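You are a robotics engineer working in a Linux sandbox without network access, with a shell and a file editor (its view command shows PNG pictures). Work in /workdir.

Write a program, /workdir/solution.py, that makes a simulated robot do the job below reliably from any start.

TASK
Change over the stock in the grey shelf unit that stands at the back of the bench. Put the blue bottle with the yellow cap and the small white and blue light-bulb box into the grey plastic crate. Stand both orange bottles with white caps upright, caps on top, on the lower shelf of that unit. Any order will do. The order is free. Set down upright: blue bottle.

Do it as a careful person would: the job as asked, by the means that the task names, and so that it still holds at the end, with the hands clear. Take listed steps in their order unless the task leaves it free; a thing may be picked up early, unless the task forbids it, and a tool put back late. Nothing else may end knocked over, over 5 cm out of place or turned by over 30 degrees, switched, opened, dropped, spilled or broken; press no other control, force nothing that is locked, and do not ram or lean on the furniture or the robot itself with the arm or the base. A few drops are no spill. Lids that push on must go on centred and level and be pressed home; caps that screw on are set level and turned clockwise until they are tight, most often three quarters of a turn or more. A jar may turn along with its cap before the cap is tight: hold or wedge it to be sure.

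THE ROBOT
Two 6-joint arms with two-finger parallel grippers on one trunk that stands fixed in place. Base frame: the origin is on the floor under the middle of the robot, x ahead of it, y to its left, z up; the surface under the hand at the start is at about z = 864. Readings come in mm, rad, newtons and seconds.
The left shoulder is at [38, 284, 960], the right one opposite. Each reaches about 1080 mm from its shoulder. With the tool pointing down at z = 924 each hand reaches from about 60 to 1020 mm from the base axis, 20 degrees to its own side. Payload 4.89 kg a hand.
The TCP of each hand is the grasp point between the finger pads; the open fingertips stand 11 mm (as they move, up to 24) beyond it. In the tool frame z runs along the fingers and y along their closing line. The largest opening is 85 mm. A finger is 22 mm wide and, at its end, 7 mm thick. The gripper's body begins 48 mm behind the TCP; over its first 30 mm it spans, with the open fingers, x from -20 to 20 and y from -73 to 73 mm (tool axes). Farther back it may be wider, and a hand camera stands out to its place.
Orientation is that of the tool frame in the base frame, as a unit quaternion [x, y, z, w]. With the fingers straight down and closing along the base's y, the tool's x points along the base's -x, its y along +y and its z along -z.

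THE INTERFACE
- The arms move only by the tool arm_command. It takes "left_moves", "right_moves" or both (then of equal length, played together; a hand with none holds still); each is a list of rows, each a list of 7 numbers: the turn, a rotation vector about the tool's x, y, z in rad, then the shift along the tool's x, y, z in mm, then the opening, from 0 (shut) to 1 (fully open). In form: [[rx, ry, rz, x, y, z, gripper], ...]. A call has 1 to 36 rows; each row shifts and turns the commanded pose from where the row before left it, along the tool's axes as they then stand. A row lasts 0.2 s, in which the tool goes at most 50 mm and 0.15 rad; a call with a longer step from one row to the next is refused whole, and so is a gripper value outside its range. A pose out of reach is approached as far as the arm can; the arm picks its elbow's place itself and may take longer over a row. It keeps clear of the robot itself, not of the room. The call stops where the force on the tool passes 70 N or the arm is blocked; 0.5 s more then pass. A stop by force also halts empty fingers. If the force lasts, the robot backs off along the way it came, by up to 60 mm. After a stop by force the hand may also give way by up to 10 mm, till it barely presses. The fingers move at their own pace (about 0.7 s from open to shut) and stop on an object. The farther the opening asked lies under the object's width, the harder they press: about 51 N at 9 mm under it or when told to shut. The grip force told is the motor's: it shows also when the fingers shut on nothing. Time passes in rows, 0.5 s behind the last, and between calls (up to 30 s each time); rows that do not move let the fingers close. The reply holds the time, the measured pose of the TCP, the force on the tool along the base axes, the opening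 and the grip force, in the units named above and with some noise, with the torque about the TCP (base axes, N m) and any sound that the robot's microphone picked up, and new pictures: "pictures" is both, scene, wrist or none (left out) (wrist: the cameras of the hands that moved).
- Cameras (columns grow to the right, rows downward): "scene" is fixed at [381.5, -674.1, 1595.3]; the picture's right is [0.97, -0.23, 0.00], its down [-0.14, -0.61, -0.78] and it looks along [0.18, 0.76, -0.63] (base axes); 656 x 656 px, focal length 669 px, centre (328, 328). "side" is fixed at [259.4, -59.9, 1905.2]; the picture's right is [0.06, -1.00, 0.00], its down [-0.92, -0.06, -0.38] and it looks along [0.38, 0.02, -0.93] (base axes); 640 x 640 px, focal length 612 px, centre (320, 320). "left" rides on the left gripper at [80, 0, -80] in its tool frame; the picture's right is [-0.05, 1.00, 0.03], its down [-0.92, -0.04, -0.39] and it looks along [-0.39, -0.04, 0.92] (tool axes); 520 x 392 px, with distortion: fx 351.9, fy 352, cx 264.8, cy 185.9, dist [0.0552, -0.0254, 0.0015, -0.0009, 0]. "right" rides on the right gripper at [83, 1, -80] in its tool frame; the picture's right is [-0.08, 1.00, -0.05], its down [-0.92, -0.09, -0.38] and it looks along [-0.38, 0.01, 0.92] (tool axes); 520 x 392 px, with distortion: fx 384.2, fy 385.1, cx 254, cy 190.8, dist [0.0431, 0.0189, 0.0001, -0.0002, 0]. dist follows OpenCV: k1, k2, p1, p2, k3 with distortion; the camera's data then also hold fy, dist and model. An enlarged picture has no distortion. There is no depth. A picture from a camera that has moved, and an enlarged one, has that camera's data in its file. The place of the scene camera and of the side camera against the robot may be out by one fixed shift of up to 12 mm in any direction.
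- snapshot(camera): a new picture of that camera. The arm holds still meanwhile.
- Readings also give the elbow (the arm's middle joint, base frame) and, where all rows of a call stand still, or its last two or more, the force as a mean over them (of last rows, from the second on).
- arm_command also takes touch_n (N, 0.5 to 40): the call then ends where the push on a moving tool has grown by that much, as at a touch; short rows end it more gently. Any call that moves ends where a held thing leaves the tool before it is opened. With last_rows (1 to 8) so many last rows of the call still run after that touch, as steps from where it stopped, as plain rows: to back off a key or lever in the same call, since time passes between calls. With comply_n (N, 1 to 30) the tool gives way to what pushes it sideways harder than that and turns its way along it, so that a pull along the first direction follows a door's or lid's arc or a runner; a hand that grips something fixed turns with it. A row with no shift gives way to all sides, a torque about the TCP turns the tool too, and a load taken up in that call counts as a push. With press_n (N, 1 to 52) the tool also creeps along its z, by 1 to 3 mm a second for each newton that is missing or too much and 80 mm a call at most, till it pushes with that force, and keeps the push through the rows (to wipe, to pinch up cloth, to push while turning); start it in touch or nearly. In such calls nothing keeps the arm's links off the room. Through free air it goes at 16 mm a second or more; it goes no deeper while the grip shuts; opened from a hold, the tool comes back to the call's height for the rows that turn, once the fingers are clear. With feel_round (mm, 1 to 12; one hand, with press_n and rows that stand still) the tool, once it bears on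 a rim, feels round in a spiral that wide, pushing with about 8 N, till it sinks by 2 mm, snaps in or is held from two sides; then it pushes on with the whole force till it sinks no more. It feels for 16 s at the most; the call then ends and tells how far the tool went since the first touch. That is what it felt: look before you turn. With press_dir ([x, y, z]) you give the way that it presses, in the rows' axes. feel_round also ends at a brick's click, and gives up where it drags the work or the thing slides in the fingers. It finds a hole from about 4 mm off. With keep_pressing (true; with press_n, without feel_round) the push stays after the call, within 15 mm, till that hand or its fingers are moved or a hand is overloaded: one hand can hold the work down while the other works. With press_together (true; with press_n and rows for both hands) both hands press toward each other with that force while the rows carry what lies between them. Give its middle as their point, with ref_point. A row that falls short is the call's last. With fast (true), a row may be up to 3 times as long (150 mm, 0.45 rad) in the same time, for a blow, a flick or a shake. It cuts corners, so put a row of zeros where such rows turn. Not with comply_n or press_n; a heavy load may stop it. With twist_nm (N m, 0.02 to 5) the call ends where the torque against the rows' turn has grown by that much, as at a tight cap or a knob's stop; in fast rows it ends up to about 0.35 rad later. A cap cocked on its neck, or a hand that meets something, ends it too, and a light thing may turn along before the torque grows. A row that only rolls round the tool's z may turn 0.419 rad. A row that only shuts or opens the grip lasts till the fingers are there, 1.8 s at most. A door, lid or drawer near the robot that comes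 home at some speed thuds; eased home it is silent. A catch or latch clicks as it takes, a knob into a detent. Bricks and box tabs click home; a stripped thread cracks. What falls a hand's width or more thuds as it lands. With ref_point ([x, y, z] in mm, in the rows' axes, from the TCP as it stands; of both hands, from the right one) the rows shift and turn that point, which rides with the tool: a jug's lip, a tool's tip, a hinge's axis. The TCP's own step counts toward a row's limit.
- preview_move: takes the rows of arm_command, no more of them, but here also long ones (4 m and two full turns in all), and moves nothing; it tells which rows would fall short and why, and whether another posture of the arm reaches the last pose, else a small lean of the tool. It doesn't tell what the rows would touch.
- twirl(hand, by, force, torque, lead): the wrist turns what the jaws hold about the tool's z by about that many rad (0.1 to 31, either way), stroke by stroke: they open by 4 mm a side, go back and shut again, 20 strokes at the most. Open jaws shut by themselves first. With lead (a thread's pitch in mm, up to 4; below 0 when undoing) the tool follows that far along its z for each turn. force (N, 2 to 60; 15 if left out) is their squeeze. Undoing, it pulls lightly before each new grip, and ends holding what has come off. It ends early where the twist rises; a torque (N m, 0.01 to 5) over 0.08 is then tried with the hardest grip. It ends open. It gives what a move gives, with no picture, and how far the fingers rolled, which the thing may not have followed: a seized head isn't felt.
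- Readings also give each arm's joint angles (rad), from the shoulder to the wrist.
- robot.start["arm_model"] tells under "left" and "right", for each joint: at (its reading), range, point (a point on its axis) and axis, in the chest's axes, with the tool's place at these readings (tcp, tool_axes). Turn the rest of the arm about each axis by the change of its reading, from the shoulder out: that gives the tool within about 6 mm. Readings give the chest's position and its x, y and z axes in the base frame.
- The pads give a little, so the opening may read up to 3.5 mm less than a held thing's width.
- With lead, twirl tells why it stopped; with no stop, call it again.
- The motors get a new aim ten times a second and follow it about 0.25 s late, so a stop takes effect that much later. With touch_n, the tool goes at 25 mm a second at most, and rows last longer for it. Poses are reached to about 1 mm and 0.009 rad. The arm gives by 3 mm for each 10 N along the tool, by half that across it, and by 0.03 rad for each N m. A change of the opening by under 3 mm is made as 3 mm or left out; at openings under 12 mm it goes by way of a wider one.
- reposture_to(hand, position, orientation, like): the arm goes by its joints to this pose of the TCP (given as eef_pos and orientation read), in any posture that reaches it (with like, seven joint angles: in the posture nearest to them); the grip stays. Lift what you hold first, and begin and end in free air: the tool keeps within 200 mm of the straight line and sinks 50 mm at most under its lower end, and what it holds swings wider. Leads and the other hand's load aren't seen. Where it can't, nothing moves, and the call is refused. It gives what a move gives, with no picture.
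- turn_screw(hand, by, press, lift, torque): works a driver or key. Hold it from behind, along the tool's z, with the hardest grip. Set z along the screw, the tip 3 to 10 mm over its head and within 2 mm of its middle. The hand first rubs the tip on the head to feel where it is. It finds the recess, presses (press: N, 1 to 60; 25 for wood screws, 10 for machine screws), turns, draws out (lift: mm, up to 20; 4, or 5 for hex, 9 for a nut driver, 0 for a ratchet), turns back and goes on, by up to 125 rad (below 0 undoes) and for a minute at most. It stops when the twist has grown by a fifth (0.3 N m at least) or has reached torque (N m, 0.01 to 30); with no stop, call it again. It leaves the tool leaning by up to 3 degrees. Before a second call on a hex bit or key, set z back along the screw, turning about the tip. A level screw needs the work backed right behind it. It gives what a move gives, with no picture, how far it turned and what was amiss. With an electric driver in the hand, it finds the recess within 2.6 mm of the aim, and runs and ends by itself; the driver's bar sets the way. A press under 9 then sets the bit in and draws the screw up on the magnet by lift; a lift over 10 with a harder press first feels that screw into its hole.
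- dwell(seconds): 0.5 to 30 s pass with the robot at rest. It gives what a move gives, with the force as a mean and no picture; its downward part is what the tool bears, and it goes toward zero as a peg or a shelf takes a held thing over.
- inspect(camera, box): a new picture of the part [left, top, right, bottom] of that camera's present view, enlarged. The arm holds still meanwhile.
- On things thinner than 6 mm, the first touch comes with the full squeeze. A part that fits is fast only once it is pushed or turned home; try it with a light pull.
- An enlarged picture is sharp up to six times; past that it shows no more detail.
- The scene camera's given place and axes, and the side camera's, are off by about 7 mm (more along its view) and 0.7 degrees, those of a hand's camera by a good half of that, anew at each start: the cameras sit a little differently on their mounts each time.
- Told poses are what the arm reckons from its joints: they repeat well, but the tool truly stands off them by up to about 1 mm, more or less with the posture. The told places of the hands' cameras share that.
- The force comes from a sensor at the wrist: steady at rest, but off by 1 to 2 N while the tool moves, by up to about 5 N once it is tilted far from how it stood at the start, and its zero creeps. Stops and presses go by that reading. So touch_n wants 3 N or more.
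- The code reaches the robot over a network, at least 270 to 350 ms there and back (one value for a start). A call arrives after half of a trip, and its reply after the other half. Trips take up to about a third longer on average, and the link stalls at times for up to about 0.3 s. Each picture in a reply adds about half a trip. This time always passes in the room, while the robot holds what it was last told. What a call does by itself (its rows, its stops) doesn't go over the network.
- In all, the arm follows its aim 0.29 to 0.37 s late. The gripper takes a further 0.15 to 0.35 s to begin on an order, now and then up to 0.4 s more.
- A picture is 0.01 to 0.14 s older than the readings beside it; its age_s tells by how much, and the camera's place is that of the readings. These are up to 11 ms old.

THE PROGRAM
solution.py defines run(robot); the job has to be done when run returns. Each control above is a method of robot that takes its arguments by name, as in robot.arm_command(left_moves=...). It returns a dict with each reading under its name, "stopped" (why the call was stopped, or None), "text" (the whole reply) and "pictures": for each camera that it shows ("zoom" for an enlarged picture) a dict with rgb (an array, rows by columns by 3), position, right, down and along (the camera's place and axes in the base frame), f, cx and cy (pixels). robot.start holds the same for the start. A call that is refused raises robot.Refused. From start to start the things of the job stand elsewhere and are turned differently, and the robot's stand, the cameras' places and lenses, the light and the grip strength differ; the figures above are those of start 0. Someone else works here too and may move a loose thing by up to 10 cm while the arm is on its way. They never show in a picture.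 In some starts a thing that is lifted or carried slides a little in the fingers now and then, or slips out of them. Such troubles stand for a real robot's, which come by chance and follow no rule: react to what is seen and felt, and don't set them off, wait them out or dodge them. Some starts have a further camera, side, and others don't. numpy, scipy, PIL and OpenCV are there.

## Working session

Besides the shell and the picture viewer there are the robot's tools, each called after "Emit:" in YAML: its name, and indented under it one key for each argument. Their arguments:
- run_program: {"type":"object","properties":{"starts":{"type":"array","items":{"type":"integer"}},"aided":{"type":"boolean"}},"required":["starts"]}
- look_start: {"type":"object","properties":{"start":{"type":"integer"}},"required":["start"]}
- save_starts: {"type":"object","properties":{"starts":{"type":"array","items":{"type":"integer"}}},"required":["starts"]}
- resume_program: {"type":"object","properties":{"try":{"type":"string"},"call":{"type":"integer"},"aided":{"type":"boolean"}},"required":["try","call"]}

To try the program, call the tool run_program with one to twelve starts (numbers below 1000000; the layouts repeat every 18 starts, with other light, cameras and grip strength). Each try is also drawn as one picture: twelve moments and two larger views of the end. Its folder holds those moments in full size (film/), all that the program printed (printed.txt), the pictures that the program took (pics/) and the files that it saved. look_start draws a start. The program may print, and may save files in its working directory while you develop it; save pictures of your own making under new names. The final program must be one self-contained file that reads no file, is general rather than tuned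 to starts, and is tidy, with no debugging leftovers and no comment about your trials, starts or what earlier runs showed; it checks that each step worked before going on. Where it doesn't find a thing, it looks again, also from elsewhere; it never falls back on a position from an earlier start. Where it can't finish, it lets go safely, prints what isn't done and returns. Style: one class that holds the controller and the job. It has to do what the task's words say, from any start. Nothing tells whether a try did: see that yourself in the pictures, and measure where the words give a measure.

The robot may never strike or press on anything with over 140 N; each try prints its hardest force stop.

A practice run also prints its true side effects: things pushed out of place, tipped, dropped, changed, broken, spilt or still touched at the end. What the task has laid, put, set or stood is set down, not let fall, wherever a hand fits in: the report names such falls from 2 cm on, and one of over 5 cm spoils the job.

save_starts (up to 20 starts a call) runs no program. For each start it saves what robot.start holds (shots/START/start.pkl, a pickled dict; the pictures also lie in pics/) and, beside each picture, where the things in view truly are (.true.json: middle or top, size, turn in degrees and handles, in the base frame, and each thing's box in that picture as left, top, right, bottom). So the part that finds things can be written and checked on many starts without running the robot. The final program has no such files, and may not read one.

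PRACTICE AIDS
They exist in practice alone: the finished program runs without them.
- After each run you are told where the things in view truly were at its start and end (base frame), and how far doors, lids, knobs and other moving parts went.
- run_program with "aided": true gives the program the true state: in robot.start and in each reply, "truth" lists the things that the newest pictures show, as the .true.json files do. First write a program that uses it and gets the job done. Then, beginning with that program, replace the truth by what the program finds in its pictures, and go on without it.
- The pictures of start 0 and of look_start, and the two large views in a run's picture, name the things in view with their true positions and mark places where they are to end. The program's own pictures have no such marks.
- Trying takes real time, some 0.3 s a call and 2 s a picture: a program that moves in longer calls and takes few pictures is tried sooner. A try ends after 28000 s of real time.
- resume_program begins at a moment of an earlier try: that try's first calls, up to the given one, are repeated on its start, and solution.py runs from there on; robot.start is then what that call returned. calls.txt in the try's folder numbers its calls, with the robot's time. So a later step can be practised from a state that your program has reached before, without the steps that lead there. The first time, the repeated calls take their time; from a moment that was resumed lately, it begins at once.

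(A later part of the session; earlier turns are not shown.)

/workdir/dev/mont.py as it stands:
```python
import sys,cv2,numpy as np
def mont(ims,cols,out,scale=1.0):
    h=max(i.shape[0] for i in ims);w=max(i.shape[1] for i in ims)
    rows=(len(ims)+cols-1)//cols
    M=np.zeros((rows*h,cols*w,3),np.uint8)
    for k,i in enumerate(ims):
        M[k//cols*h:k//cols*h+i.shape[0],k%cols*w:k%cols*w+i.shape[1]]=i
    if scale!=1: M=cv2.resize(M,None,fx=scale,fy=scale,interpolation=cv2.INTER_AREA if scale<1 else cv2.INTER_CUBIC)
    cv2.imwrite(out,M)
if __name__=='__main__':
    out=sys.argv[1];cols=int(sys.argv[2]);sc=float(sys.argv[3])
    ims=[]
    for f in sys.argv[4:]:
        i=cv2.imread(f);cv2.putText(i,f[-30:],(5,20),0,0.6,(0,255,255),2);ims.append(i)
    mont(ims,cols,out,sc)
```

```bash
cd /workdir; cat > dev/base.py <<'E'
import numpy as np, pickle, time
from scipy.spatial.transform import Rotation as Rot
def frame(h,p):
    h,p=np.radians(h),np.radians(p)
    z=np.array([np.cos(p)*np.cos(h),np.cos(p)*np.sin(h),-np.sin(p)]);y=np.array([-np.sin(h),np.cos(h),0])
    return np.column_stack([np.cross(y,z),y,z])
class B:
    def __init__(s,robot):
        s.r=robot;s.last=robot.start;s.grip=dict(left=1.,right=1.);s.T=robot.start.get('truth',[])
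        s.hp={'left':(0,90),'right':(0,90)}
    def pose(s,h): return np.array(s.last[h+'_eef_pos']),Rot.from_quat(s.last[h+'_orientation']).as_matrix()
    def cmd(s,**k):
        s.last=s.r.arm_command(**k)
        if s.last['stopped']: print('STOP',s.last['stopped'])
        if s.last.get('truth'): s.T=s.last['truth']
        return s.last
    def go(s,h,*wps,step=40,rs=0.13,**k):
        p,R=s.pose(h);rows=[];cur=np.r_[p,s.hp[h]]
        for w in wps:
            w=np.array(w,float);n=int(max(np.linalg.norm(w[:3]-cur[:3])/step,np.radians(np.linalg.norm(w[3:]-cur[3:]))/rs))+1
            for i in range(1,n+1):
                q=cur+(w-cur)*i/n;R2=frame(*q[3:])
                rows.append([*map(float,Rot.from_matrix(R.T@R2).as_rotvec()),*map(float,R.T@(q[:3]-p)),s.grip[h]]);p,R=q[:3],R2
            cur=w
        s.hp[h]=tuple(cur[3:])
        pics=k.pop('pictures',None)
        for i in range(0,len(rows),36):
            kk=dict(k)
            if pics and i+36>=len(rows): kk['pictures']=pics
            if s.cmd(**{h+'_moves':rows[i:i+36]},**kk)['stopped']: break
        p2,R2=s.pose(h)
        print(h,'go',cur.round(),'err',(p2-p).round(1),np.degrees(Rot.from_matrix(R.T@R2).as_rotvec()).round(2),'q',s.last[h+'_joint angles'],'F',s.last[h+'_ft_force'],'M',s.last[h+'_moment'],'w',s.last[h+'_grip_width'],s.last[h+'_grip_force'],'t',s.last['t'])
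    def jaw(s,h,g,**k):
        s.grip[h]=g; s.cmd(**{h+'_moves':[[0,0,0,0,0,0,g]]*3},**k)
        print(h,'jaw',g,s.last[h+'_eef_pos'],'F',s.last[h+'_ft_force'],'M',s.last[h+'_moment'],'w',s.last[h+'_grip_width'],s.last[h+'_grip_force'])
    def things(s):
        T=s.T
        return T['things'] if isinstance(T,dict) else T
    def show(s,n):
        for t in s.things():
            if n in t['name']: print('   ',{k:v for k,v in t.items() if k not in('box','size')})
E
cat dev/base.py > solution.py; cat >> solution.py <<'E'
def run(robot):
    b=B(robot); print(robot.start.keys()); print(robot.start['truth']); print(dir(robot))
    b.go('right',(373,-500,1300,0,90))
    L='left'
    b.go(L,(500,200,1250,0,45),pictures='both'); print(b.last['text'])
    b.go(L,(600,125,1200,0,35),pictures='wrist')
    b.go(L,(700,125,1130,0,35),pictures='both')
    robot.inspect(camera='left',box=[150,0,400,300])
    robot.inspect(camera='scene',box=[200,0,500,300])
    robot.inspect(camera='side',box=[60,180,360,480])
    b.go(L,(650,0,1100,-17,45),pictures='both')
    b.go(L,(599,64,1150,16,80),pictures='both')
    z=frame(16,80)[:,2];c=np.array([599,64,899.])
    b.go(L,(*(c-110*z),16,80),pictures='wrist')
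    b.jaw(L,0.75)
    b.go(L,(*c,16,80),touch_n=10,pictures='both')
    b.jaw(L,0,pictures='both');b.show('cleaner')
    b.go(L,(*(c+[0,0,30]),16,80),step=10,pictures='wrist');b.show('cleaner')
    b.go(L,(*(c+[0,0,120]),16,80),step=10,pictures='both');b.show('cleaner')
    b.go(L,(*(c+[-50,0,260]),16,80),step=10,pictures='both');b.show('cleaner')
    b.jaw(L,0)
    b.go(L,(*(c+[-50,0,260]),16,30),step=10,pictures='both');b.show('cleaner')
    b.jaw(L,0); print(b.last['text'])
E
```

```text
(no output)
```

Emit:
run_program:
  starts: [0]
  aided: true

```text
start 0: the program ran to its end; ended at 45 s after 19 calls; force stops 0; side effects: bath cleaner/cap is still touched; bath cleaner does not stay where it was left; picture: runs/004_start0/film.png
truly, at the start (base frame, mm): bathroom cleaner bottle middle [502.0, 36.0, 899.0], turned -74.0 degrees; lower display shelf top [864.0, 125.0, 934.0], turned -87.0 degrees; boxed bulb middle [843.0, -43.0, 992.0], turned -17.0 degrees; tote top [487.0, 86.0, 876.0], turned 16.0 degrees; toilet gel bottle middle [886.0, 128.0, 1028.0], turned 151.0 degrees; bathroom cleaner bottle middle [479.0, -321.0, 977.0], turned -89.0 degrees; bathroom cleaner cap middle [479.0, -321.0, 1079.0], turned -89.0 degrees; grey tote middle [487.0, 86.0, 919.0], turned 16.0 degrees; bathroom cleaner cap middle [599.0, 64.0, 899.0], turned -74.0 degrees; toilet gel cap middle [886.0, 128.0, 1129.0], turned 151.0 degrees; battery box middle [362.0, -328.0, 884.0], turned -87.0 degrees
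truly, at the end (base frame, mm): bathroom cleaner bottle middle [503.0, 52.0, 1068.0], turned -74.0 degrees; lower display shelf top [864.0, 125.0, 934.0], turned -87.0 degrees; boxed bulb middle [843.0, -43.0, 992.0], turned -17.0 degrees; tote top [486.0, 90.0, 876.0], turned 17.0 degrees; toilet gel bottle middle [886.0, 128.0, 1028.0], turned 151.0 degrees; bathroom cleaner bottle middle [479.0, -321.0, 977.0], turned -89.0 degrees; bathroom cleaner cap middle [551.0, 64.0, 1157.0], turned -73.0 degrees; grey tote middle [486.0, 90.0, 919.0], turned 17.0 degrees; bathroom cleaner cap middle [479.0, -321.0, 1079.0], turned -89.0 degrees; toilet gel cap middle [886.0, 128.0, 1129.0], turned 151.0 degrees
truly, parts that move: print key slides from 0 (shut) to 2 (open) mm: -0 at the start, -0 to -0 on the way, -0 at the end; labeller roll lid turns from 0 (shut) to 105 (open) degrees: -0 at the start, -0 to -0 on the way, -0 at the end; clear key slides from 0 (shut) to 2 (open) mm: -0 at the start, -0 to -0 on the way, -0 at the end; left bench drawer slides from 0 (shut) to 330 (open) mm: 0 at the start, 0 to 0 on the way, 0 at the end
yaw': -89.0, 'tilt': 0, 'foot_top_z': [1064.0, 1094.0]}
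left go [ 549.   64. 1159.   16.   80.] err [ 0.4 -0.3  0.3] [-0.23  0.12  0.1 ] q [0.454, 0.176, 0.0, 1.377, 1.681, 1.689, 0.724] F [0.4, -0.4, -5.7] M [0.21, -0.57, -0.01] w 36.3 50.1 t 37.6
    {'name': 'bathroom cleaner bottle', 'centre': [453.0, 37.0, 1142.0], 'yaw': -74.0, 'tilt': 82, 'foot_top_z': [1102.0, 1181.0]}
    {'name': 'bathroom cleaner bottle', 'centre': [479.0, -321.0, 977.0], 'yaw': -89.0, 'tilt': 0, 'foot_top_z': [864.0, 1090.0]}
    {'name': 'bathroom cleaner cap', 'centre': [550.0, 64.0, 1156.0], 'yaw': -74.0, 'tilt': 82, 'foot_top_z': [1136.0, 1177.0]}
    {'name': 'bathroom cleaner cap', 'centre': [479.0, -321.0, 1079.0], 'yaw': -89.0, 'tilt': 0, 'foot_top_z': [1064.0, 1094.0]}
left jaw 0 [549.5, 63.7, 1159.2] F [0.4, -0.5, -5.4] M [0.23, -0.55, -0.01] w 36.3 50.7
left go [ 549.   64. 1159.   16.   30.] err [-0.4 -0.2  0. ] [ 0.08 -0.09 -0.25] q [0.695, 0.143, 0.0, 1.878, 2.794, 2.37, 0.639] F [1.0, -2.4, -4.9] M [0.13, -0.17, 0.29] w 36.8 50.6 t 42.5
    {'name': 'bathroom cleaner bottle', 'centre': [502.0, 52.0, 1069.0], 'yaw': -74.0, 'tilt': 29, 'foot_top_z': [958.0, 1179.0]}
    {'name': 'bathroom cleaner bottle', 'centre': [479.0, -321.0, 977.0], 'yaw': -89.0, 'tilt': 0, 'foot_top_z': [864.0, 1090.0]}
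    {'name': 'bathroom cleaner cap', 'centre': [551.0, 64.0, 1157.0], 'yaw': -74.0, 'tilt': 30, 'foot_top_z': [1134.0, 1179.0]}
    {'name': 'bathroom cleaner cap', 'centre': [479.0, -321.0, 1079.0], 'yaw': -89.0, 'tilt': 0, 'foot_top_z': [1064.0, 1094.0]}
left jaw 0 [548.8, 63.9, 1159.0] F [1.5, -2.3, -5.1] M [0.14, -0.15, 0.3] w 36.8 50.7
t: 44.4
left_eef_pos: [548.8, 63.9, 1159.0]
left_orientation: [-0.122, 0.857, 0.068, 0.496]
left_ft_force: [1.5, -2.3, -5.1]
left_mean force: [1.15, -2.33, -5.1]
left_moment: [0.14, -0.15, 0.3]
left_grip_width: 36.8
left_grip_force: 50.7
left_joint angles: [0.695, 0.143, 0.0, 1.878, 2.796, 2.37, 0.637]
left_elbow: [101.8, 376.0, 1381.0]
right_eef_pos: [373.0, -499.8, 1299.9]
right_orientation: [0.0, 1.0, 0.001, 0.0]
right_ft_force: [-0.2, -0.4, -0.2]
right_mean force: [-0.2, -0.18, -0.11]
right_moment: [0.07, -0.03, 0.0]
right_grip_width: 85.1
right_grip_force: 0.1
right_joint angles: [-0.679, -0.365, 0.0, 1.443, 1.079, 1.569, -0.679]
right_elbow: [-54.1, -319.0, 1357.1]
left joints allow a turn about the tool's z of: [3.665, -2.443]
chest position: [-0.0, -0.0, 960.0]
chest axes: [[1.0, 0.0, -0.0001], [0.0, 1.0, 0.0], [0.0001, 0.0, 1.0]]
```

```bash
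cd /workdir; ls runs/004_start0 runs/004_start0/pics; cut -c1-420 runs/004_start0/printed.txt | grep -v "479.0, -321"; cut -c1-200 runs/004_start0/calls.txt
```

```text
runs/004_start0:
calls.txt
film
film.png
pics
printed.txt
solution.py

runs/004_start0/pics:
000_left.json
000_left.png
000_right.json
000_right.png
000_scene.json
000_scene.png
000_side.json
000_side.png
002_left.json
002_left.png
002_scene.json
002_scene.png
003_left.json
003_left.png
004_left.json
004_left.png
004_scene.json
004_scene.png
005_zoom.json
005_zoom.png
006_zoom.json
006_zoom.png
007_zoom.json
007_zoom.png
008_left.json
008_left.png
008_scene.json
008_scene.png
009_left.json
009_left.png
009_scene.json
009_scene.png
010_left.json
010_left.png
012_left.json
012_left.png
012_scene.json
012_scene.png
013_left.json
013_left.png
013_scene.json
013_scene.png
014_left.json
014_left.png
015_left.json
015_left.png
015_scene.json
015_scene.png
016_left.json
016_left.png
016_scene.json
016_scene.png
018_left.json
018_left.png
018_scene.json
018_scene.png
dict_keys(['stopped', 'text', 't', 'left_eef_pos', 'left_orientation', 'left_ft_force', 'left_moment', 'left_grip_width', 'left_grip_force', 'left_joint angles', 'left_elbow', 'right_eef_pos', 'right_orientation', 'right_ft_force', 'right_moment', 'right_grip_width', 'right_grip_force', 'right_joint angles', 'right_elbow', 'chest position', 'chest axes', 'truth', 'pictures', 'arm_model'])
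[{'name': 'bathroom cleaner bottle', 'centre': [502.0, 36.0, 899.0], 'size': [86.0, 45.0, 226.0], 'yaw': -74.0, 'tilt': 90, 'foot_top_z': [874.0, 924.0]}, {'name': 'lower display shelf', 'top': [864.0, 125.0, 934.0], 'size': [580.0, 150.0], 'yaw': -87.0}, {'name': 'boxed bulb', 'centre': [843.0, -43.0, 992.0], 'size': [60.0, 60.0, 115.0], 'yaw': -17.0, 'tilt': 0, 'foot_top_z': [934.0, 1049.0]}, {'name': 'tote', 'top'
['Refused', '__class__', '__copy__', '__deepcopy__', '__delattr__', '__dict__', '__dir__', '__doc__', '__eq__', '__firstlineno__', '__format__', '__ge__', '__getattr__', '__getattribute__', '__getstate__', '__gt__', '__hash__', '__init__', '__init_subclass__', '__le__', '__lt__', '__module__', '__ne__', '__new__', '__reduce__', '__reduce_ex__', '__repr__', '__setattr__', '__sizeof__', '__static_attributes__', '__str_
right go [ 373. -500. 1300.    0.   90.] err [-0.3  0.2  0.4] [-0.23 -0.11  0.  ] q [-0.682, -0.367, 0.0, 1.443, 1.075, 1.567, -0.682] F [0.1, -0.1, -0.1] M [0.01, 0.03, 0.0] w 85.1 0.1 t 2.9
left go [ 500.  200. 1250.    0.   45.] err [-0.4  0.3 -0.2] [-0.04 -0.13 -0.11] q [0.29, -0.346, 0.0, 1.939, 2.358, 1.775, 0.209] F [1.5, -1.8, -0.1] M [0.1, 0.13, 0.18] w 85.1 0.1 t 5.3
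t: 5.3
left_eef_pos: [499.6, 200.3, 1249.8]
left_orientation: [-0.001, 0.924, 0.0, 0.384]
left_ft_force: [1.5, -1.8, -0.1]
left_moment: [0.1, 0.13, 0.18]
left_grip_width: 85.1
left_grip_force: 0.1
left_joint angles: [0.29, -0.346, 0.0, 1.939, 2.358, 1.775, 0.209]
left_elbow: [-79.9, 454.1, 1359.9]
right_eef_pos: [373.1, -499.8, 1300.2]
right_orientation: [0.0, 1.0, 0.001, 0.0]
right_ft_force: [-0.2, 0.2, 0.5]
right_moment: [-0.03, -0.01, 0.01]
right_grip_width: 85.1
right_grip_force: 0.0
right_joint angles: [-0.679, -0.365, 0.0, 1.443, 1.079, 1.569, -0.679]
right_elbow: [-54.1, -319.0, 1357.1]
left joints allow a turn about the tool's z of: [3.142, -2.793]
chest position: [-0.2, -0.0, 960.0]
chest axes: [[1.0, 0.0, 0.0], [0.0, 1.0, 0.0], [0.0, 0.0, 1.0]]
left go [ 600.  125. 1200.    0.   35.] err [-0.3 -0.7 -0.1] [0.   0.49 0.  ] q [0.412, -0.003, 0.0, 1.894, 2.8, 1.902, 0.248] F [1.4, -2.0, 0.0] M [0.08, 0.1, 0.24] w 85.1 0.0 t 7.5
left go [ 700.  125. 1130.    0.   35.] err [1.  0.9 0.7] [ 0.05 -0.03 -0.15] q [0.332, 0.255, 0.0, 1.798, 2.988, 1.84, 0.197] F [1.2, -2.0, 0.8] M [0.08, 0.16, 0.22] w 85.1 0.0 t 9.5
left go [ 650.    0. 1100.  -17.   45.] err [-0.8 -0.5 -1.1] [-0.1  -0.4   0.37] q [0.478, 0.291, 0.0, 1.723, 2.8, 1.7, 0.12] F [2.0, -1.8, -0.3] M [0.12, 0.15, 0.12] w 85.1 0.0 t 13.1
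left go [ 599.   64. 1150.   16.   80.] err [0.  0.6 1. ] [ 0.09  0.16 -0.17] q [0.415, 0.271, 0.0, 1.283, 1.686, 1.679, 0.691] F [0.3, -0.7, 0.0] M [0.09, 0.05, 0.0] w 85.1 0.1 t 15.9
left go [ 581.   59. 1007.   16.   80.] err [ 0.1  0.1 -0.2] [-0.02  0.15 -0.16] q [0.436, 0.3, 0.0, 1.618, 2.047, 1.682, 0.712] F [0.7, -0.4, 0.2] M [0.04, 0.12, 0.03] w 85.1 0.0 t 18.0
left jaw 0.75 [580.7, 58.9, 1007.0] F [0.4, -0.5, 0.5] M [0.06, 0.06, 0.01] w 64.4 0.0
left go [599.  64. 899.  16.  80.] err [0.1 0.  0.1] [-0.04  0.26 -0.16] q [0.417, 0.442, 0.0, 1.723, 2.295, 1.679, 0.693] F [0.5, -0.2, 0.7] M [0.02, 0.07, 0.02] w 64.4 0.1 t 25.6
left jaw 0 [599.3, 63.8, 901.7] F [-0.5, 0.4, 6.2] M [0.05, 0.11, 0.02] w 36.3 50.7
    {'name': 'bathroom cleaner bottle', 'centre': [502.0, 37.0, 899.0], 'yaw': -75.0, 'tilt': 90, 'foot_top_z': [874.0, 923.0]}
    {'name': 'bathroom cleaner cap', 'centre': [600.0, 64.0, 899.0], 'yaw': -75.0, 'tilt': 90, 'foot_top_z': [880.0, 918.0]}
left go [599.  64. 929.  16.  80.] err [ 0.3  0.2 -2.4] [ 0.   -0.55  0.29] q [0.419, 0.405, 0.0, 1.702, 2.246, 1.688, 0.684] F [-0.2, -0.6, -5.4] M [0.24, -0.62, 0.0] w 36.3 50.8 t 30.1
    {'name': 'bathroom cleaner bottle', 'centre': [502.0, 38.0, 915.0], 'yaw': -75.0, 'tilt': 85, 'foot_top_z': [882.0, 948.0]}
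    {'name': 'bathroom cleaner cap', 'centre': [600.0, 64.0, 924.0], 'yaw': -75.0, 'tilt': 85, 'foot_top_z': [904.0, 943.0]}
left go [ 599.   64. 1019.   16.   80.] err [ 1.   0.2 -0.1] [ 0.02  0.63 -0.26] q [0.414, 0.321, 0.0, 1.557, 2.005, 1.676, 0.691] F [0.3, -0.3, -6.4] M [0.2, -0.61, -0.01] w 36.3 50.8 t 33.3
    {'name': 'bathroom cleaner bottle', 'centre': [503.0, 37.0, 1005.0], 'yaw': -74.0, 'tilt': 84, 'foot_top_z': [970.0, 1040.0]}
    {'name': 'bathroom cleaner cap', 'centre': [600.0, 64.0, 1016.0], 'yaw': -74.0, 'tilt': 84, 'foot_top_z': [996.0, 1036.0]}
left go [ 549.   64. 1159.   16.   80.] err [ 0.4 -0.3  0.3] [-0.23  0.12  0.1 ] q [0.454, 0.176, 0.0, 1.377, 1.681, 1.689, 0.724] F [0.4, -0.4, -5.7] M [0.21, -0.57, -0.01] w 36.3 50.1 t 37.6
    {'name': 'bathroom cleaner bottle', 'centre': [453.0, 37.0, 1142.0], 'yaw': -74.0, 'tilt': 82, 'foot_top_z': [1102.0, 1181.0]}
    {'name': 'bathroom cleaner cap', 'centre': [550.0, 64.0, 1156.0], 'yaw': -74.0, 'tilt': 82, 'foot_top_z': [1136.0, 1177.0]}
left jaw 0 [549.5, 63.7, 1159.2] F [0.4, -0.5, -5.4] M [0.23, -0.55, -0.01] w 36.3 50.7
left go [ 549.   64. 1159.   16.   30.] err [-0.4 -0.2  0. ] [ 0.08 -0.09 -0.25] q [0.695, 0.143, 0.0, 1.878, 2.794, 2.37, 0.639] F [1.0, -2.4, -4.9] M [0.13, -0.17, 0.29] w 36.8 50.6 t 42.5
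    {'name': 'bathroom cleaner bottle', 'centre': [502.0, 52.0, 1069.0], 'yaw': -74.0, 'tilt': 29, 'foot_top_z': [958.0, 1179.0]}
    {'name': 'bathroom cleaner cap', 'centre': [551.0, 64.0, 1157.0], 'yaw': -74.0, 'tilt': 30, 'foot_top_z': [1134.0, 1179.0]}
left jaw 0 [548.8, 63.9, 1159.0] F [1.5, -2.3, -5.1] M [0.14, -0.15, 0.3] w 36.8 50.7
t: 44.4
left_eef_pos: [548.8, 63.9, 1159.0]
left_orientation: [-0.122, 0.857, 0.068, 0.496]
left_ft_force: [1.5, -2.3, -5.1]
left_mean force: [1.15, -2.33, -5.1]
left_moment: [0.14, -0.15, 0.3]
left_grip_width: 36.8
left_grip_force: 50.7
left_joint angles: [0.695, 0.143, 0.0, 1.878, 2.796, 2.37, 0.637]
left_elbow: [101.8, 376.0, 1381.0]
right_eef_pos: [373.0, -499.8, 1299.9]
right_orientation: [0.0, 1.0, 0.001, 0.0]
right_ft_force: [-0.2, -0.4, -0.2]
right_mean force: [-0.2, -0.18, -0.11]
right_moment: [0.07, -0.03, 0.0]
right_grip_width: 85.1
right_grip_force: 0.1
right_joint angles: [-0.679, -0.365, 0.0, 1.443, 1.079, 1.569, -0.679]
right_elbow: [-54.1, -319.0, 1357.1]
left joints allow a turn about the tool's z of: [3.665, -2.443]
chest position: [-0.0, -0.0, 960.0]
chest axes: [[1.0, 0.0, -0.0001], [0.0, 1.0, 0.0], [0.0001, 0.0, 1.0]]
1 2.9 s arm_command
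2 5.3 s arm_command
3 7.5 s arm_command
4 9.5 s arm_command
5 10.2 s inspect
6 10.6 s inspect
7 11.1 s inspect
8 13.1 s arm_command
9 15.9 s arm_command
10 18.0 s arm_command
11 20.2 s arm_command
12 25.6 s arm_command
13 28.2 s arm_command
14 30.1 s arm_command
15 33.3 s arm_command
16 37.6 s arm_command
17 39.6 s arm_command
18 42.5 s arm_command
19 44.4 s arm_command
```

View /workdir/runs/004_start0/film.png

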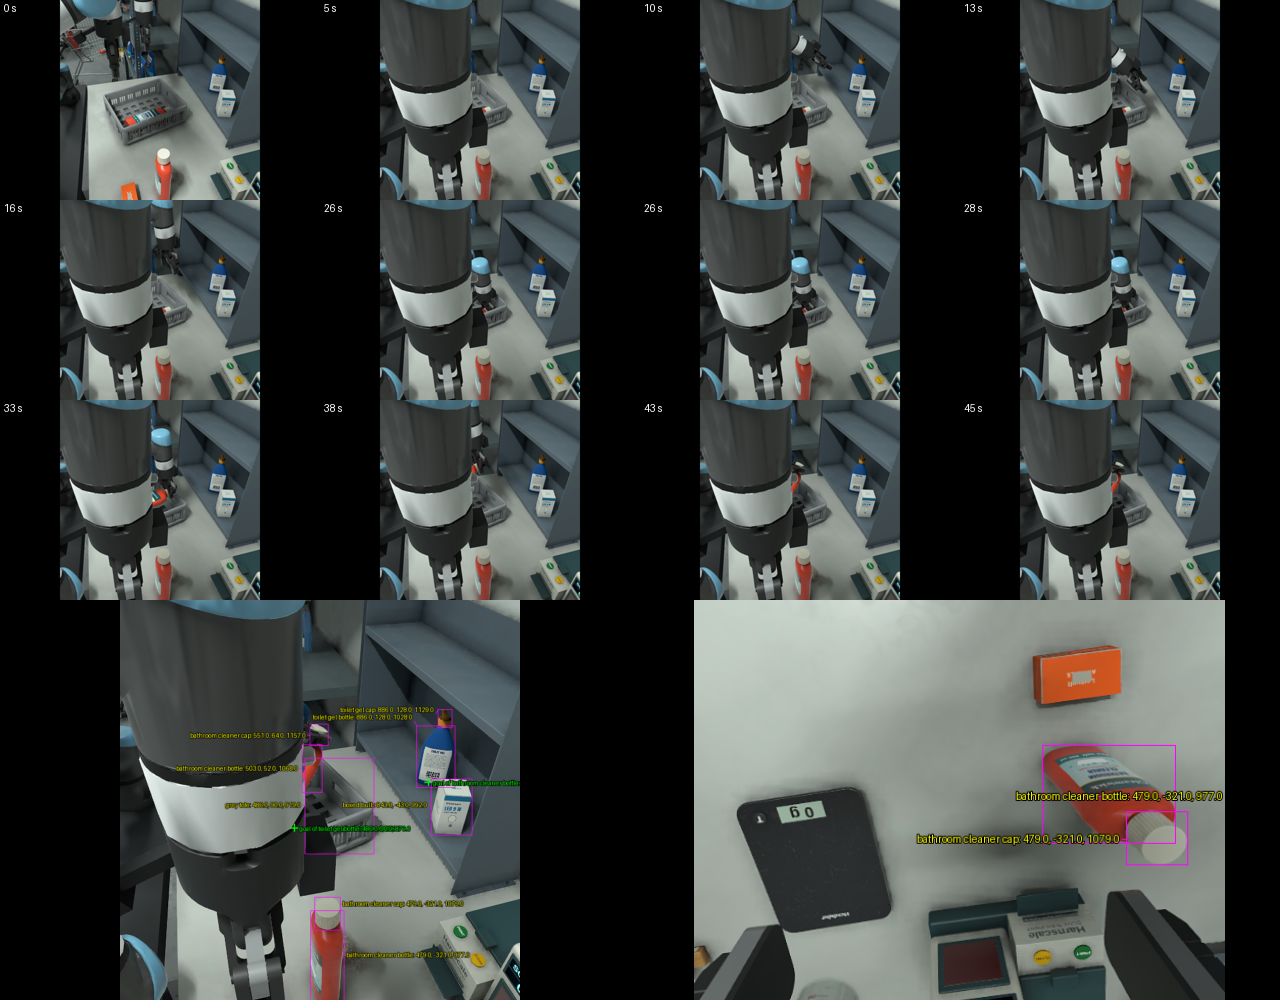

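```bash
cd /workdir; python3 dev/mont.py pics/m1.png 3 1.15 runs/004_start0/pics/0{02,03,04,08,09,10,12,13,14,15,16,18}_left.png; python3 dev/mont.py pics/m2.png 3 1 runs/004_start0/pics/*zoom.png; cat runs/004_start0/pics/005_zoom.json
```

```text
{"position": [589.6, 126.6, 1111.8], "right": [0.0496, 0.9984, 0.0242], "down": [0.2047, -0.0339, 0.9783], "along": [0.9776, -0.0436, -0.206], "f": 463.7, "cx": 246.6, "cy": 242.2, "age_s": 0.027}
```

View /workdir/pics/m1.png

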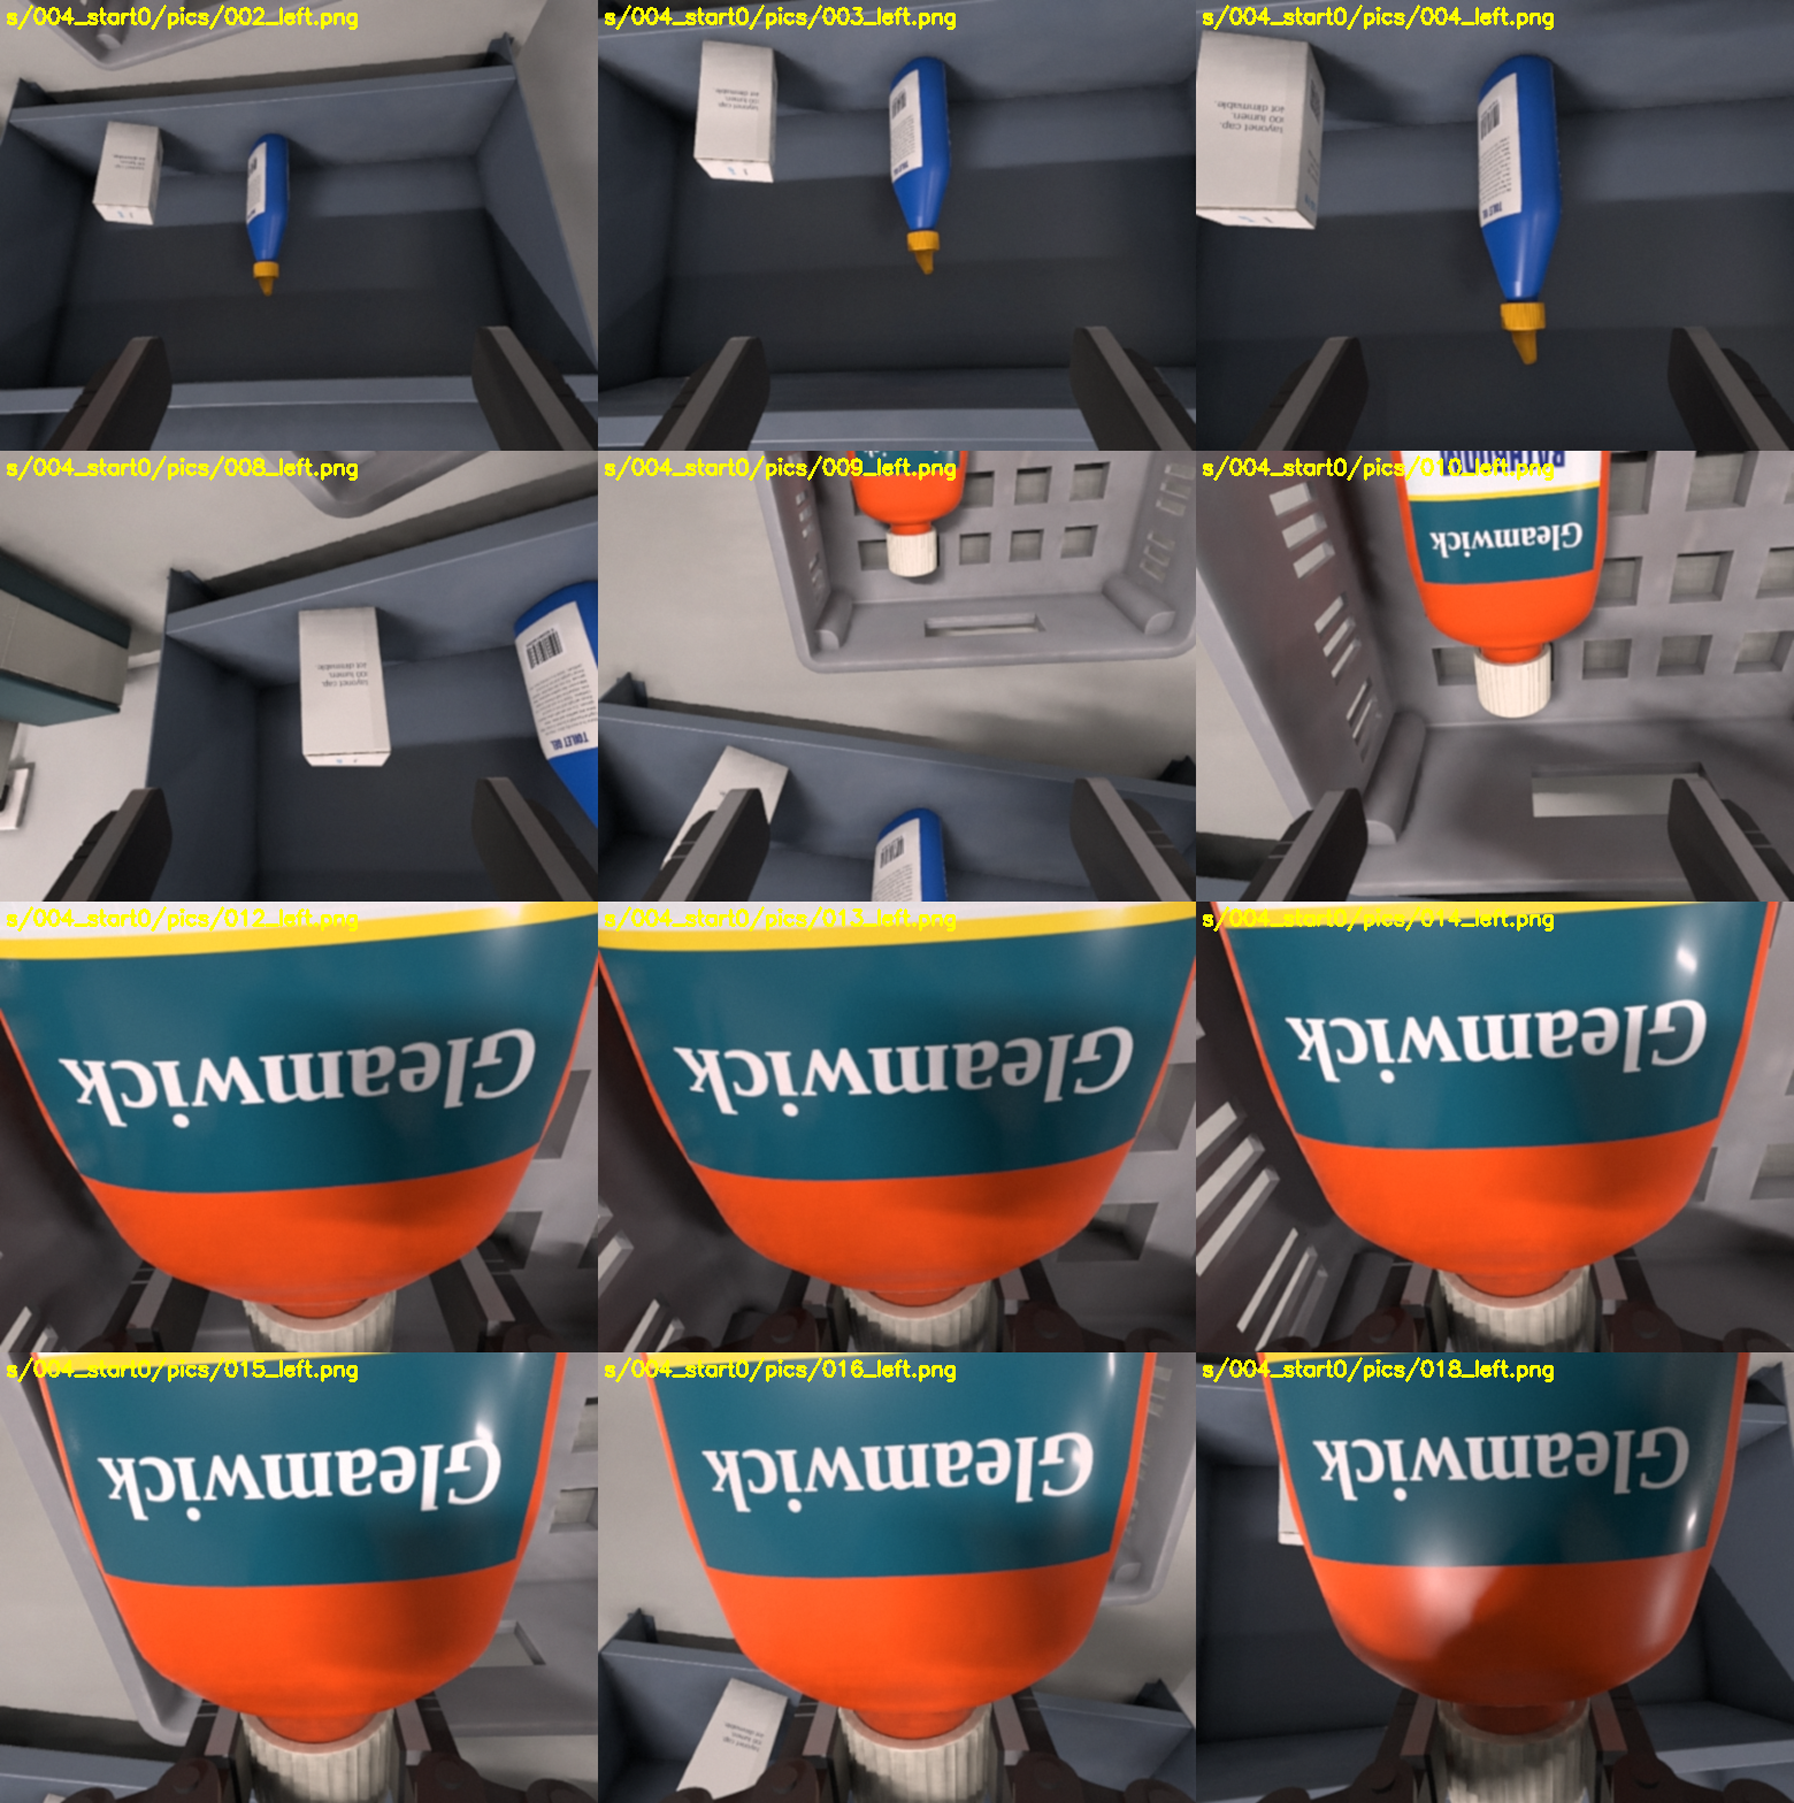

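View /workdir/pics/m2.png

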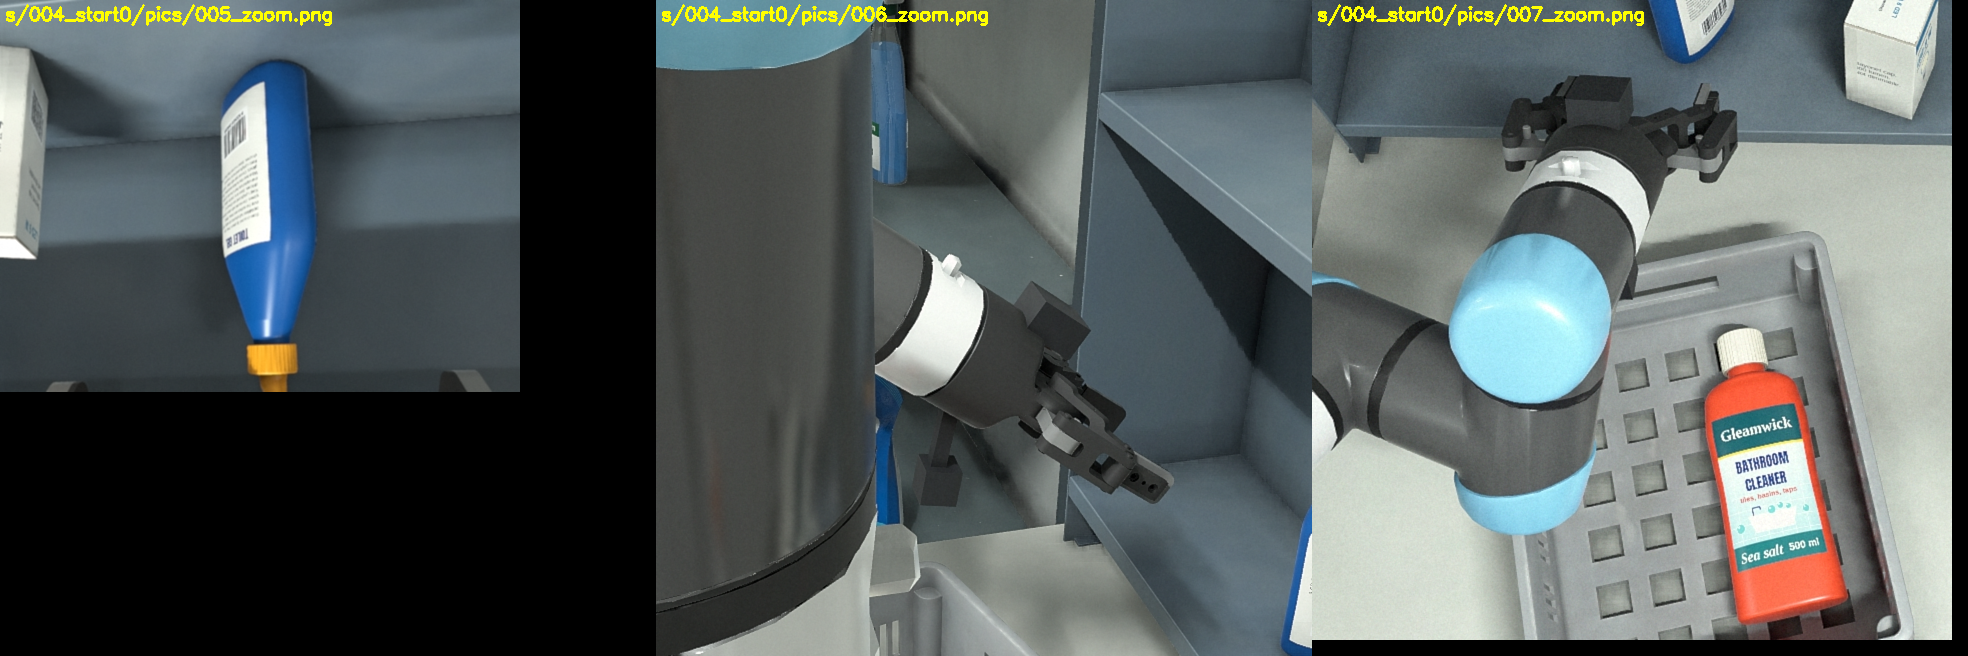

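```bash
cd /workdir; cat dev/base.py > solution.py; cat >> solution.py <<'E'
def run(robot):
    b=B(robot); D=[]
    def shot(c,box=None):
        H,W=robot.start['pictures'][c]['rgb'].shape[:2]
        r=robot.inspect(camera=c,box=box or [0,0,W,H]); D.append((c,r['pictures']['zoom'],{k:v for k,v in b.last.items() if k!='pictures'},r.get('truth')))
        if r.get('truth'): b.T=r['truth']
        if len(D)==1: print(r.keys(),r['text'])
    L='left';R='right'
    b.go(R,(400,-170,1330,50,25))
    b.go(L,(560,30,1200,-40,90)); shot(R); shot(L)
    b.go(L,(560,30,1200,50,90)); shot(R); shot(L)
    b.jaw(L,0.65); shot(R); b.jaw(L,0.35); shot(R); b.jaw(L,1)
    b.go(R,(400,-270,1330,50,50)); shot(R)
    b.go(R,(500,-400,1300,0,60)); shot(R)
    b.go(R,(430,-330,1150,0,65)); shot(R)
    b.go(R,(400,-500,1250,30,65),(479,-400,1150,90,60)); shot(R)
    b.go(R,(400,-600,1300,-30,60)); shot(R)
    b.go(R,(150,-800,1300,-90,90)); shot(R); shot('scene'); shot('side')
    b.go(L,(560,86,1250,16,105)); shot(L)
    b.go(L,(500,86,1150,16,110)); shot(L)
    b.go(L,(450,200,1350,-100,90),(450,100,1350,-160,45)); shot(L)
    b.go(L,(450,200,1350,-100,90),(450,300,1350,0,60),(450,400,1350,45,35)); shot(L)
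    b.go(L,(520,125,1250,0,40)); shot(L)
    b.go(L,(560,-50,1250,20,50)); shot(L)
    b.go(L,(600,350,1250,-30,50)); shot(L)
    b.go(L,(750,290,1130,-50,40)); shot(L)
    b.go(L,(730,215,1110,-29,35)); shot(L)
    b.go(L,(730,100,1160,0,40),(770,0,1150,45,45)); shot(L)
    c=np.array([886,128,1118.])
    b.go(L,(770,128,1130,0,30)); shot(L)
    b.jaw(L,0.7)
    b.go(L,(*c,0,30),touch_n=8); shot(L)
    b.jaw(L,0); shot(L); b.show('toilet')
    b.go(L,(*(c+[0,0,25]),0,30),step=10); shot(L); b.show('toilet'); shot('scene',[330,0,630,300])
    b.go(L,(*(c+[-25,60,25]),0,30),step=10); shot(L); b.show('toilet')
    b.go(L,(*(c+[-25,60,-10]),0,30),step=1.5,touch_n=4); print(b.last['text']); shot(L); b.show('toilet')
    b.jaw(L,0);b.jaw(L,0.7); shot(L); b.show('toilet')
    b.go(L,(740,188,1130,0,30))
    c=np.array([843,-43,1022.]); z=frame(-17,45)[:,2]
    b.go(L,(*(c-120*z),-17,45)); shot(L)
    b.go(L,(*c,-17,45),touch_n=8); shot(L)
    for w in (66,62,59,56,53,50):
        b.jaw(L,w/85)
    b.go(L,(*(c+[0,0,25]),-17,45),step=10); shot(L); b.show('bulb');b.jaw(L,50/85)
    b.go(L,(*(c+[0,0,-10]),-17,45),step=1.5,touch_n=4); shot(L); b.show('bulb')
    b.jaw(L,1)
    b.go(L,(*(c-120*z),-17,45)); shot(L)
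    pickle.dump(D,open('data.pkl','wb'))
E
```

```text
(no output)
```

Emit:
run_program:
  starts: [0]
  aided: true

```text
start 0: the program ran to its end; ended at 140 s after 82 calls; force stops 0; side effects: none; picture: runs/005_start0/film.png
truly, at the start (base frame, mm): bathroom cleaner bottle middle [502.0, 36.0, 899.0], turned -74.0 degrees; lower display shelf top [864.0, 125.0, 934.0], turned -87.0 degrees; boxed bulb middle [843.0, -43.0, 992.0], turned -17.0 degrees; tote top [487.0, 86.0, 876.0], turned 16.0 degrees; toilet gel bottle middle [886.0, 128.0, 1028.0], turned 151.0 degrees; bathroom cleaner bottle middle [479.0, -321.0, 977.0], turned -89.0 degrees; bathroom cleaner cap middle [479.0, -321.0, 1079.0], turned -89.0 degrees; grey tote middle [487.0, 86.0, 919.0], turned 16.0 degrees; bathroom cleaner cap middle [599.0, 64.0, 899.0], turned -74.0 degrees; toilet gel cap middle [886.0, 128.0, 1129.0], turned 151.0 degrees; battery box middle [362.0, -328.0, 884.0], turned -87.0 degrees
truly, at the end (base frame, mm): bathroom cleaner bottle middle [502.0, 36.0, 899.0], turned -74.0 degrees; lower display shelf top [864.0, 125.0, 934.0], turned -87.0 degrees; boxed bulb middle [844.0, -44.0, 992.0]; tote top [487.0, 86.0, 876.0], turned 16.0 degrees; toilet gel bottle middle [865.0, 191.0, 1028.0], turned 153.0 degrees; bathroom cleaner bottle middle [479.0, -321.0, 977.0], turned -89.0 degrees; toilet gel cap middle [865.0, 191.0, 1129.0], turned 153.0 degrees; bathroom cleaner cap middle [599.0, 64.0, 899.0], turned -74.0 degrees; print key middle [718.0, -332.0, 966.0], slid to -0.0 (shut 0.0, open 2.0); grey tote middle [487.0, 86.0, 919.0], turned 16.0 degrees; labeller roll lid middle [806.0, -358.0, 970.0], turned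 to -0.0 degrees (shut 0.0, open 105.0); clear key middle [721.0, -387.0, 966.0], slid to -0.0 (shut 0.0, open 2.0); bathroom cleaner cap middle [479.0, -321.0, 1079.0], turned -89.0 degrees
truly, parts that move: clear key slides from 0 (shut) to 2 (open) mm: -0 at the start, -0 to -0 on the way, -0 at the end; print key slides from 0 (shut) to 2 (open) mm: -0 at the start, -0 to -0 on the way, -0 at the end; labeller roll lid turns from 0 (shut) to 105 (open) degrees: -0 at the start, -0 to -0 on the way, -0 at the end; left bench drawer slides from 0 (shut) to 330 (open) mm: 0 at the start, 0 to 0 on the way, 0 at the end
: 0, 'foot_top_z': [1109.0, 1150.0]}
left go [ 740.  188. 1130.    0.   30.] err [-0.2 -0.3 -0.1] [-0.37 -0.   -0.18] q [0.204, 0.29, 0.0, 1.824, 3.15, 1.754, 0.106] F [2.0, -2.2, 0.3] M [0.08, 0.17, 0.27] w 59.6 0.0 t 106.2
left go [ 762.  -18. 1107.  -17.   45.] err [-1.1  0.1 -0.7] [-0.18  0.36  0.23] q [0.422, 0.508, 0.0, 1.384, 2.665, 1.662, 0.086] F [1.9, -2.0, 0.2] M [0.14, 0.2, 0.12] w 59.6 0.0 t 108.5
left go [ 843.  -43. 1022.  -17.   45.] err [-0.3 -0.2  0.8] [ 0.21 -0.23 -0.14] q [0.407, 0.77, 0.0, 1.175, 2.73, 1.646, 0.079] F [1.2, -2.4, 1.3] M [0.21, 0.17, 0.2] w 60.0 0.6 t 115.0
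left jaw 0.7764705882352941 [843.7, -43.1, 1022.4] F [1.9, -2.1, 0.7] M [0.17, 0.23, 0.14] w 66.0 0.0
left jaw 0.7294117647058823 [843.7, -43.1, 1022.5] F [1.5, -2.2, 0.6] M [0.16, 0.18, 0.15] w 62.1 0.0
left jaw 0.6941176470588235 [843.6, -43.1, 1022.7] F [1.6, -1.5, 0.9] M [0.12, 0.19, 0.1] w 59.1 1.6
left jaw 0.6588235294117647 [843.5, -43.0, 1022.9] F [1.7, -1.8, 0.7] M [0.13, 0.19, 0.13] w 56.8 4.3
left jaw 0.6235294117647059 [843.2, -42.9, 1022.6] F [1.7, -2.0, 2.7] M [0.16, 0.24, 0.14] w 54.5 6.9
left jaw 0.5882352941176471 [843.0, -42.8, 1023.0] F [1.3, -1.9, 1.6] M [0.13, 0.15, 0.14] w 52.0 8.5
left go [ 843.  -43. 1047.  -17.   45.] err [-0.1 -0.9 -0.6] [ 0.11 -0.22 -0.1 ] q [0.408, 0.75, 0.0, 1.143, 2.679, 1.648, 0.08] F [2.1, -1.8, -0.2] M [0.12, 0.23, 0.09] w 52.0 7.8 t 128.6
    {'name': 'boxed bulb', 'centre': [845.0, -45.0, 1015.0], 'corners': [[883.0, -26.0, 1070.0], [825.0, -8.0, 958.0], [808.0, -63.0, 959.0], [863.0, -81.0, 958.0]], 'top_z': 1072.0}
left jaw 0.5882352941176471 [843.0, -43.8, 1046.4] F [2.3, -2.3, -0.4] M [0.16, 0.22, 0.13] w 52.0 7.6
STOP stopped in row 19 (left hand): the force on the tool changed by as much as was asked; the commanded pose now lies on the row's line, as far along as the tool got
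left go [ 843.  -43. 1012.  -17.   45.] err [ 0.  -0.7 11.1] [-0.18  0.36  0.23] q [0.408, 0.771, 0.0, 1.164, 2.712, 1.653, 0.077] F [2.2, -2.0, 2.6] M [0.21, 0.32, 0.13] w 52.0 7.8 t 135.3
    {'name': 'boxed bulb', 'centre': [845.0, -44.0, 992.0], 'corners': [[883.0, -26.0, 1047.0], [825.0, -8.0, 936.0], [807.0, -63.0, 936.0], [864.0, -80.0, 1047.0]], 'top_z': 1049.0}
left jaw 1 [843.0, -43.7, 1023.2] F [2.3, -2.4, 1.0] M [0.21, 0.31, 0.16] w 84.9 0.0
left go [ 762.  -18. 1107.  -17.   45.] err [ 0.4  0.2 -0.7] [ 0.1  -0.37 -0.08] q [0.421, 0.51, 0.0, 1.388, 2.686, 1.656, 0.089] F [2.1, -2.7, 0.1] M [0.23, 0.2, 0.17] w 84.9 0.1 t 139.7
```

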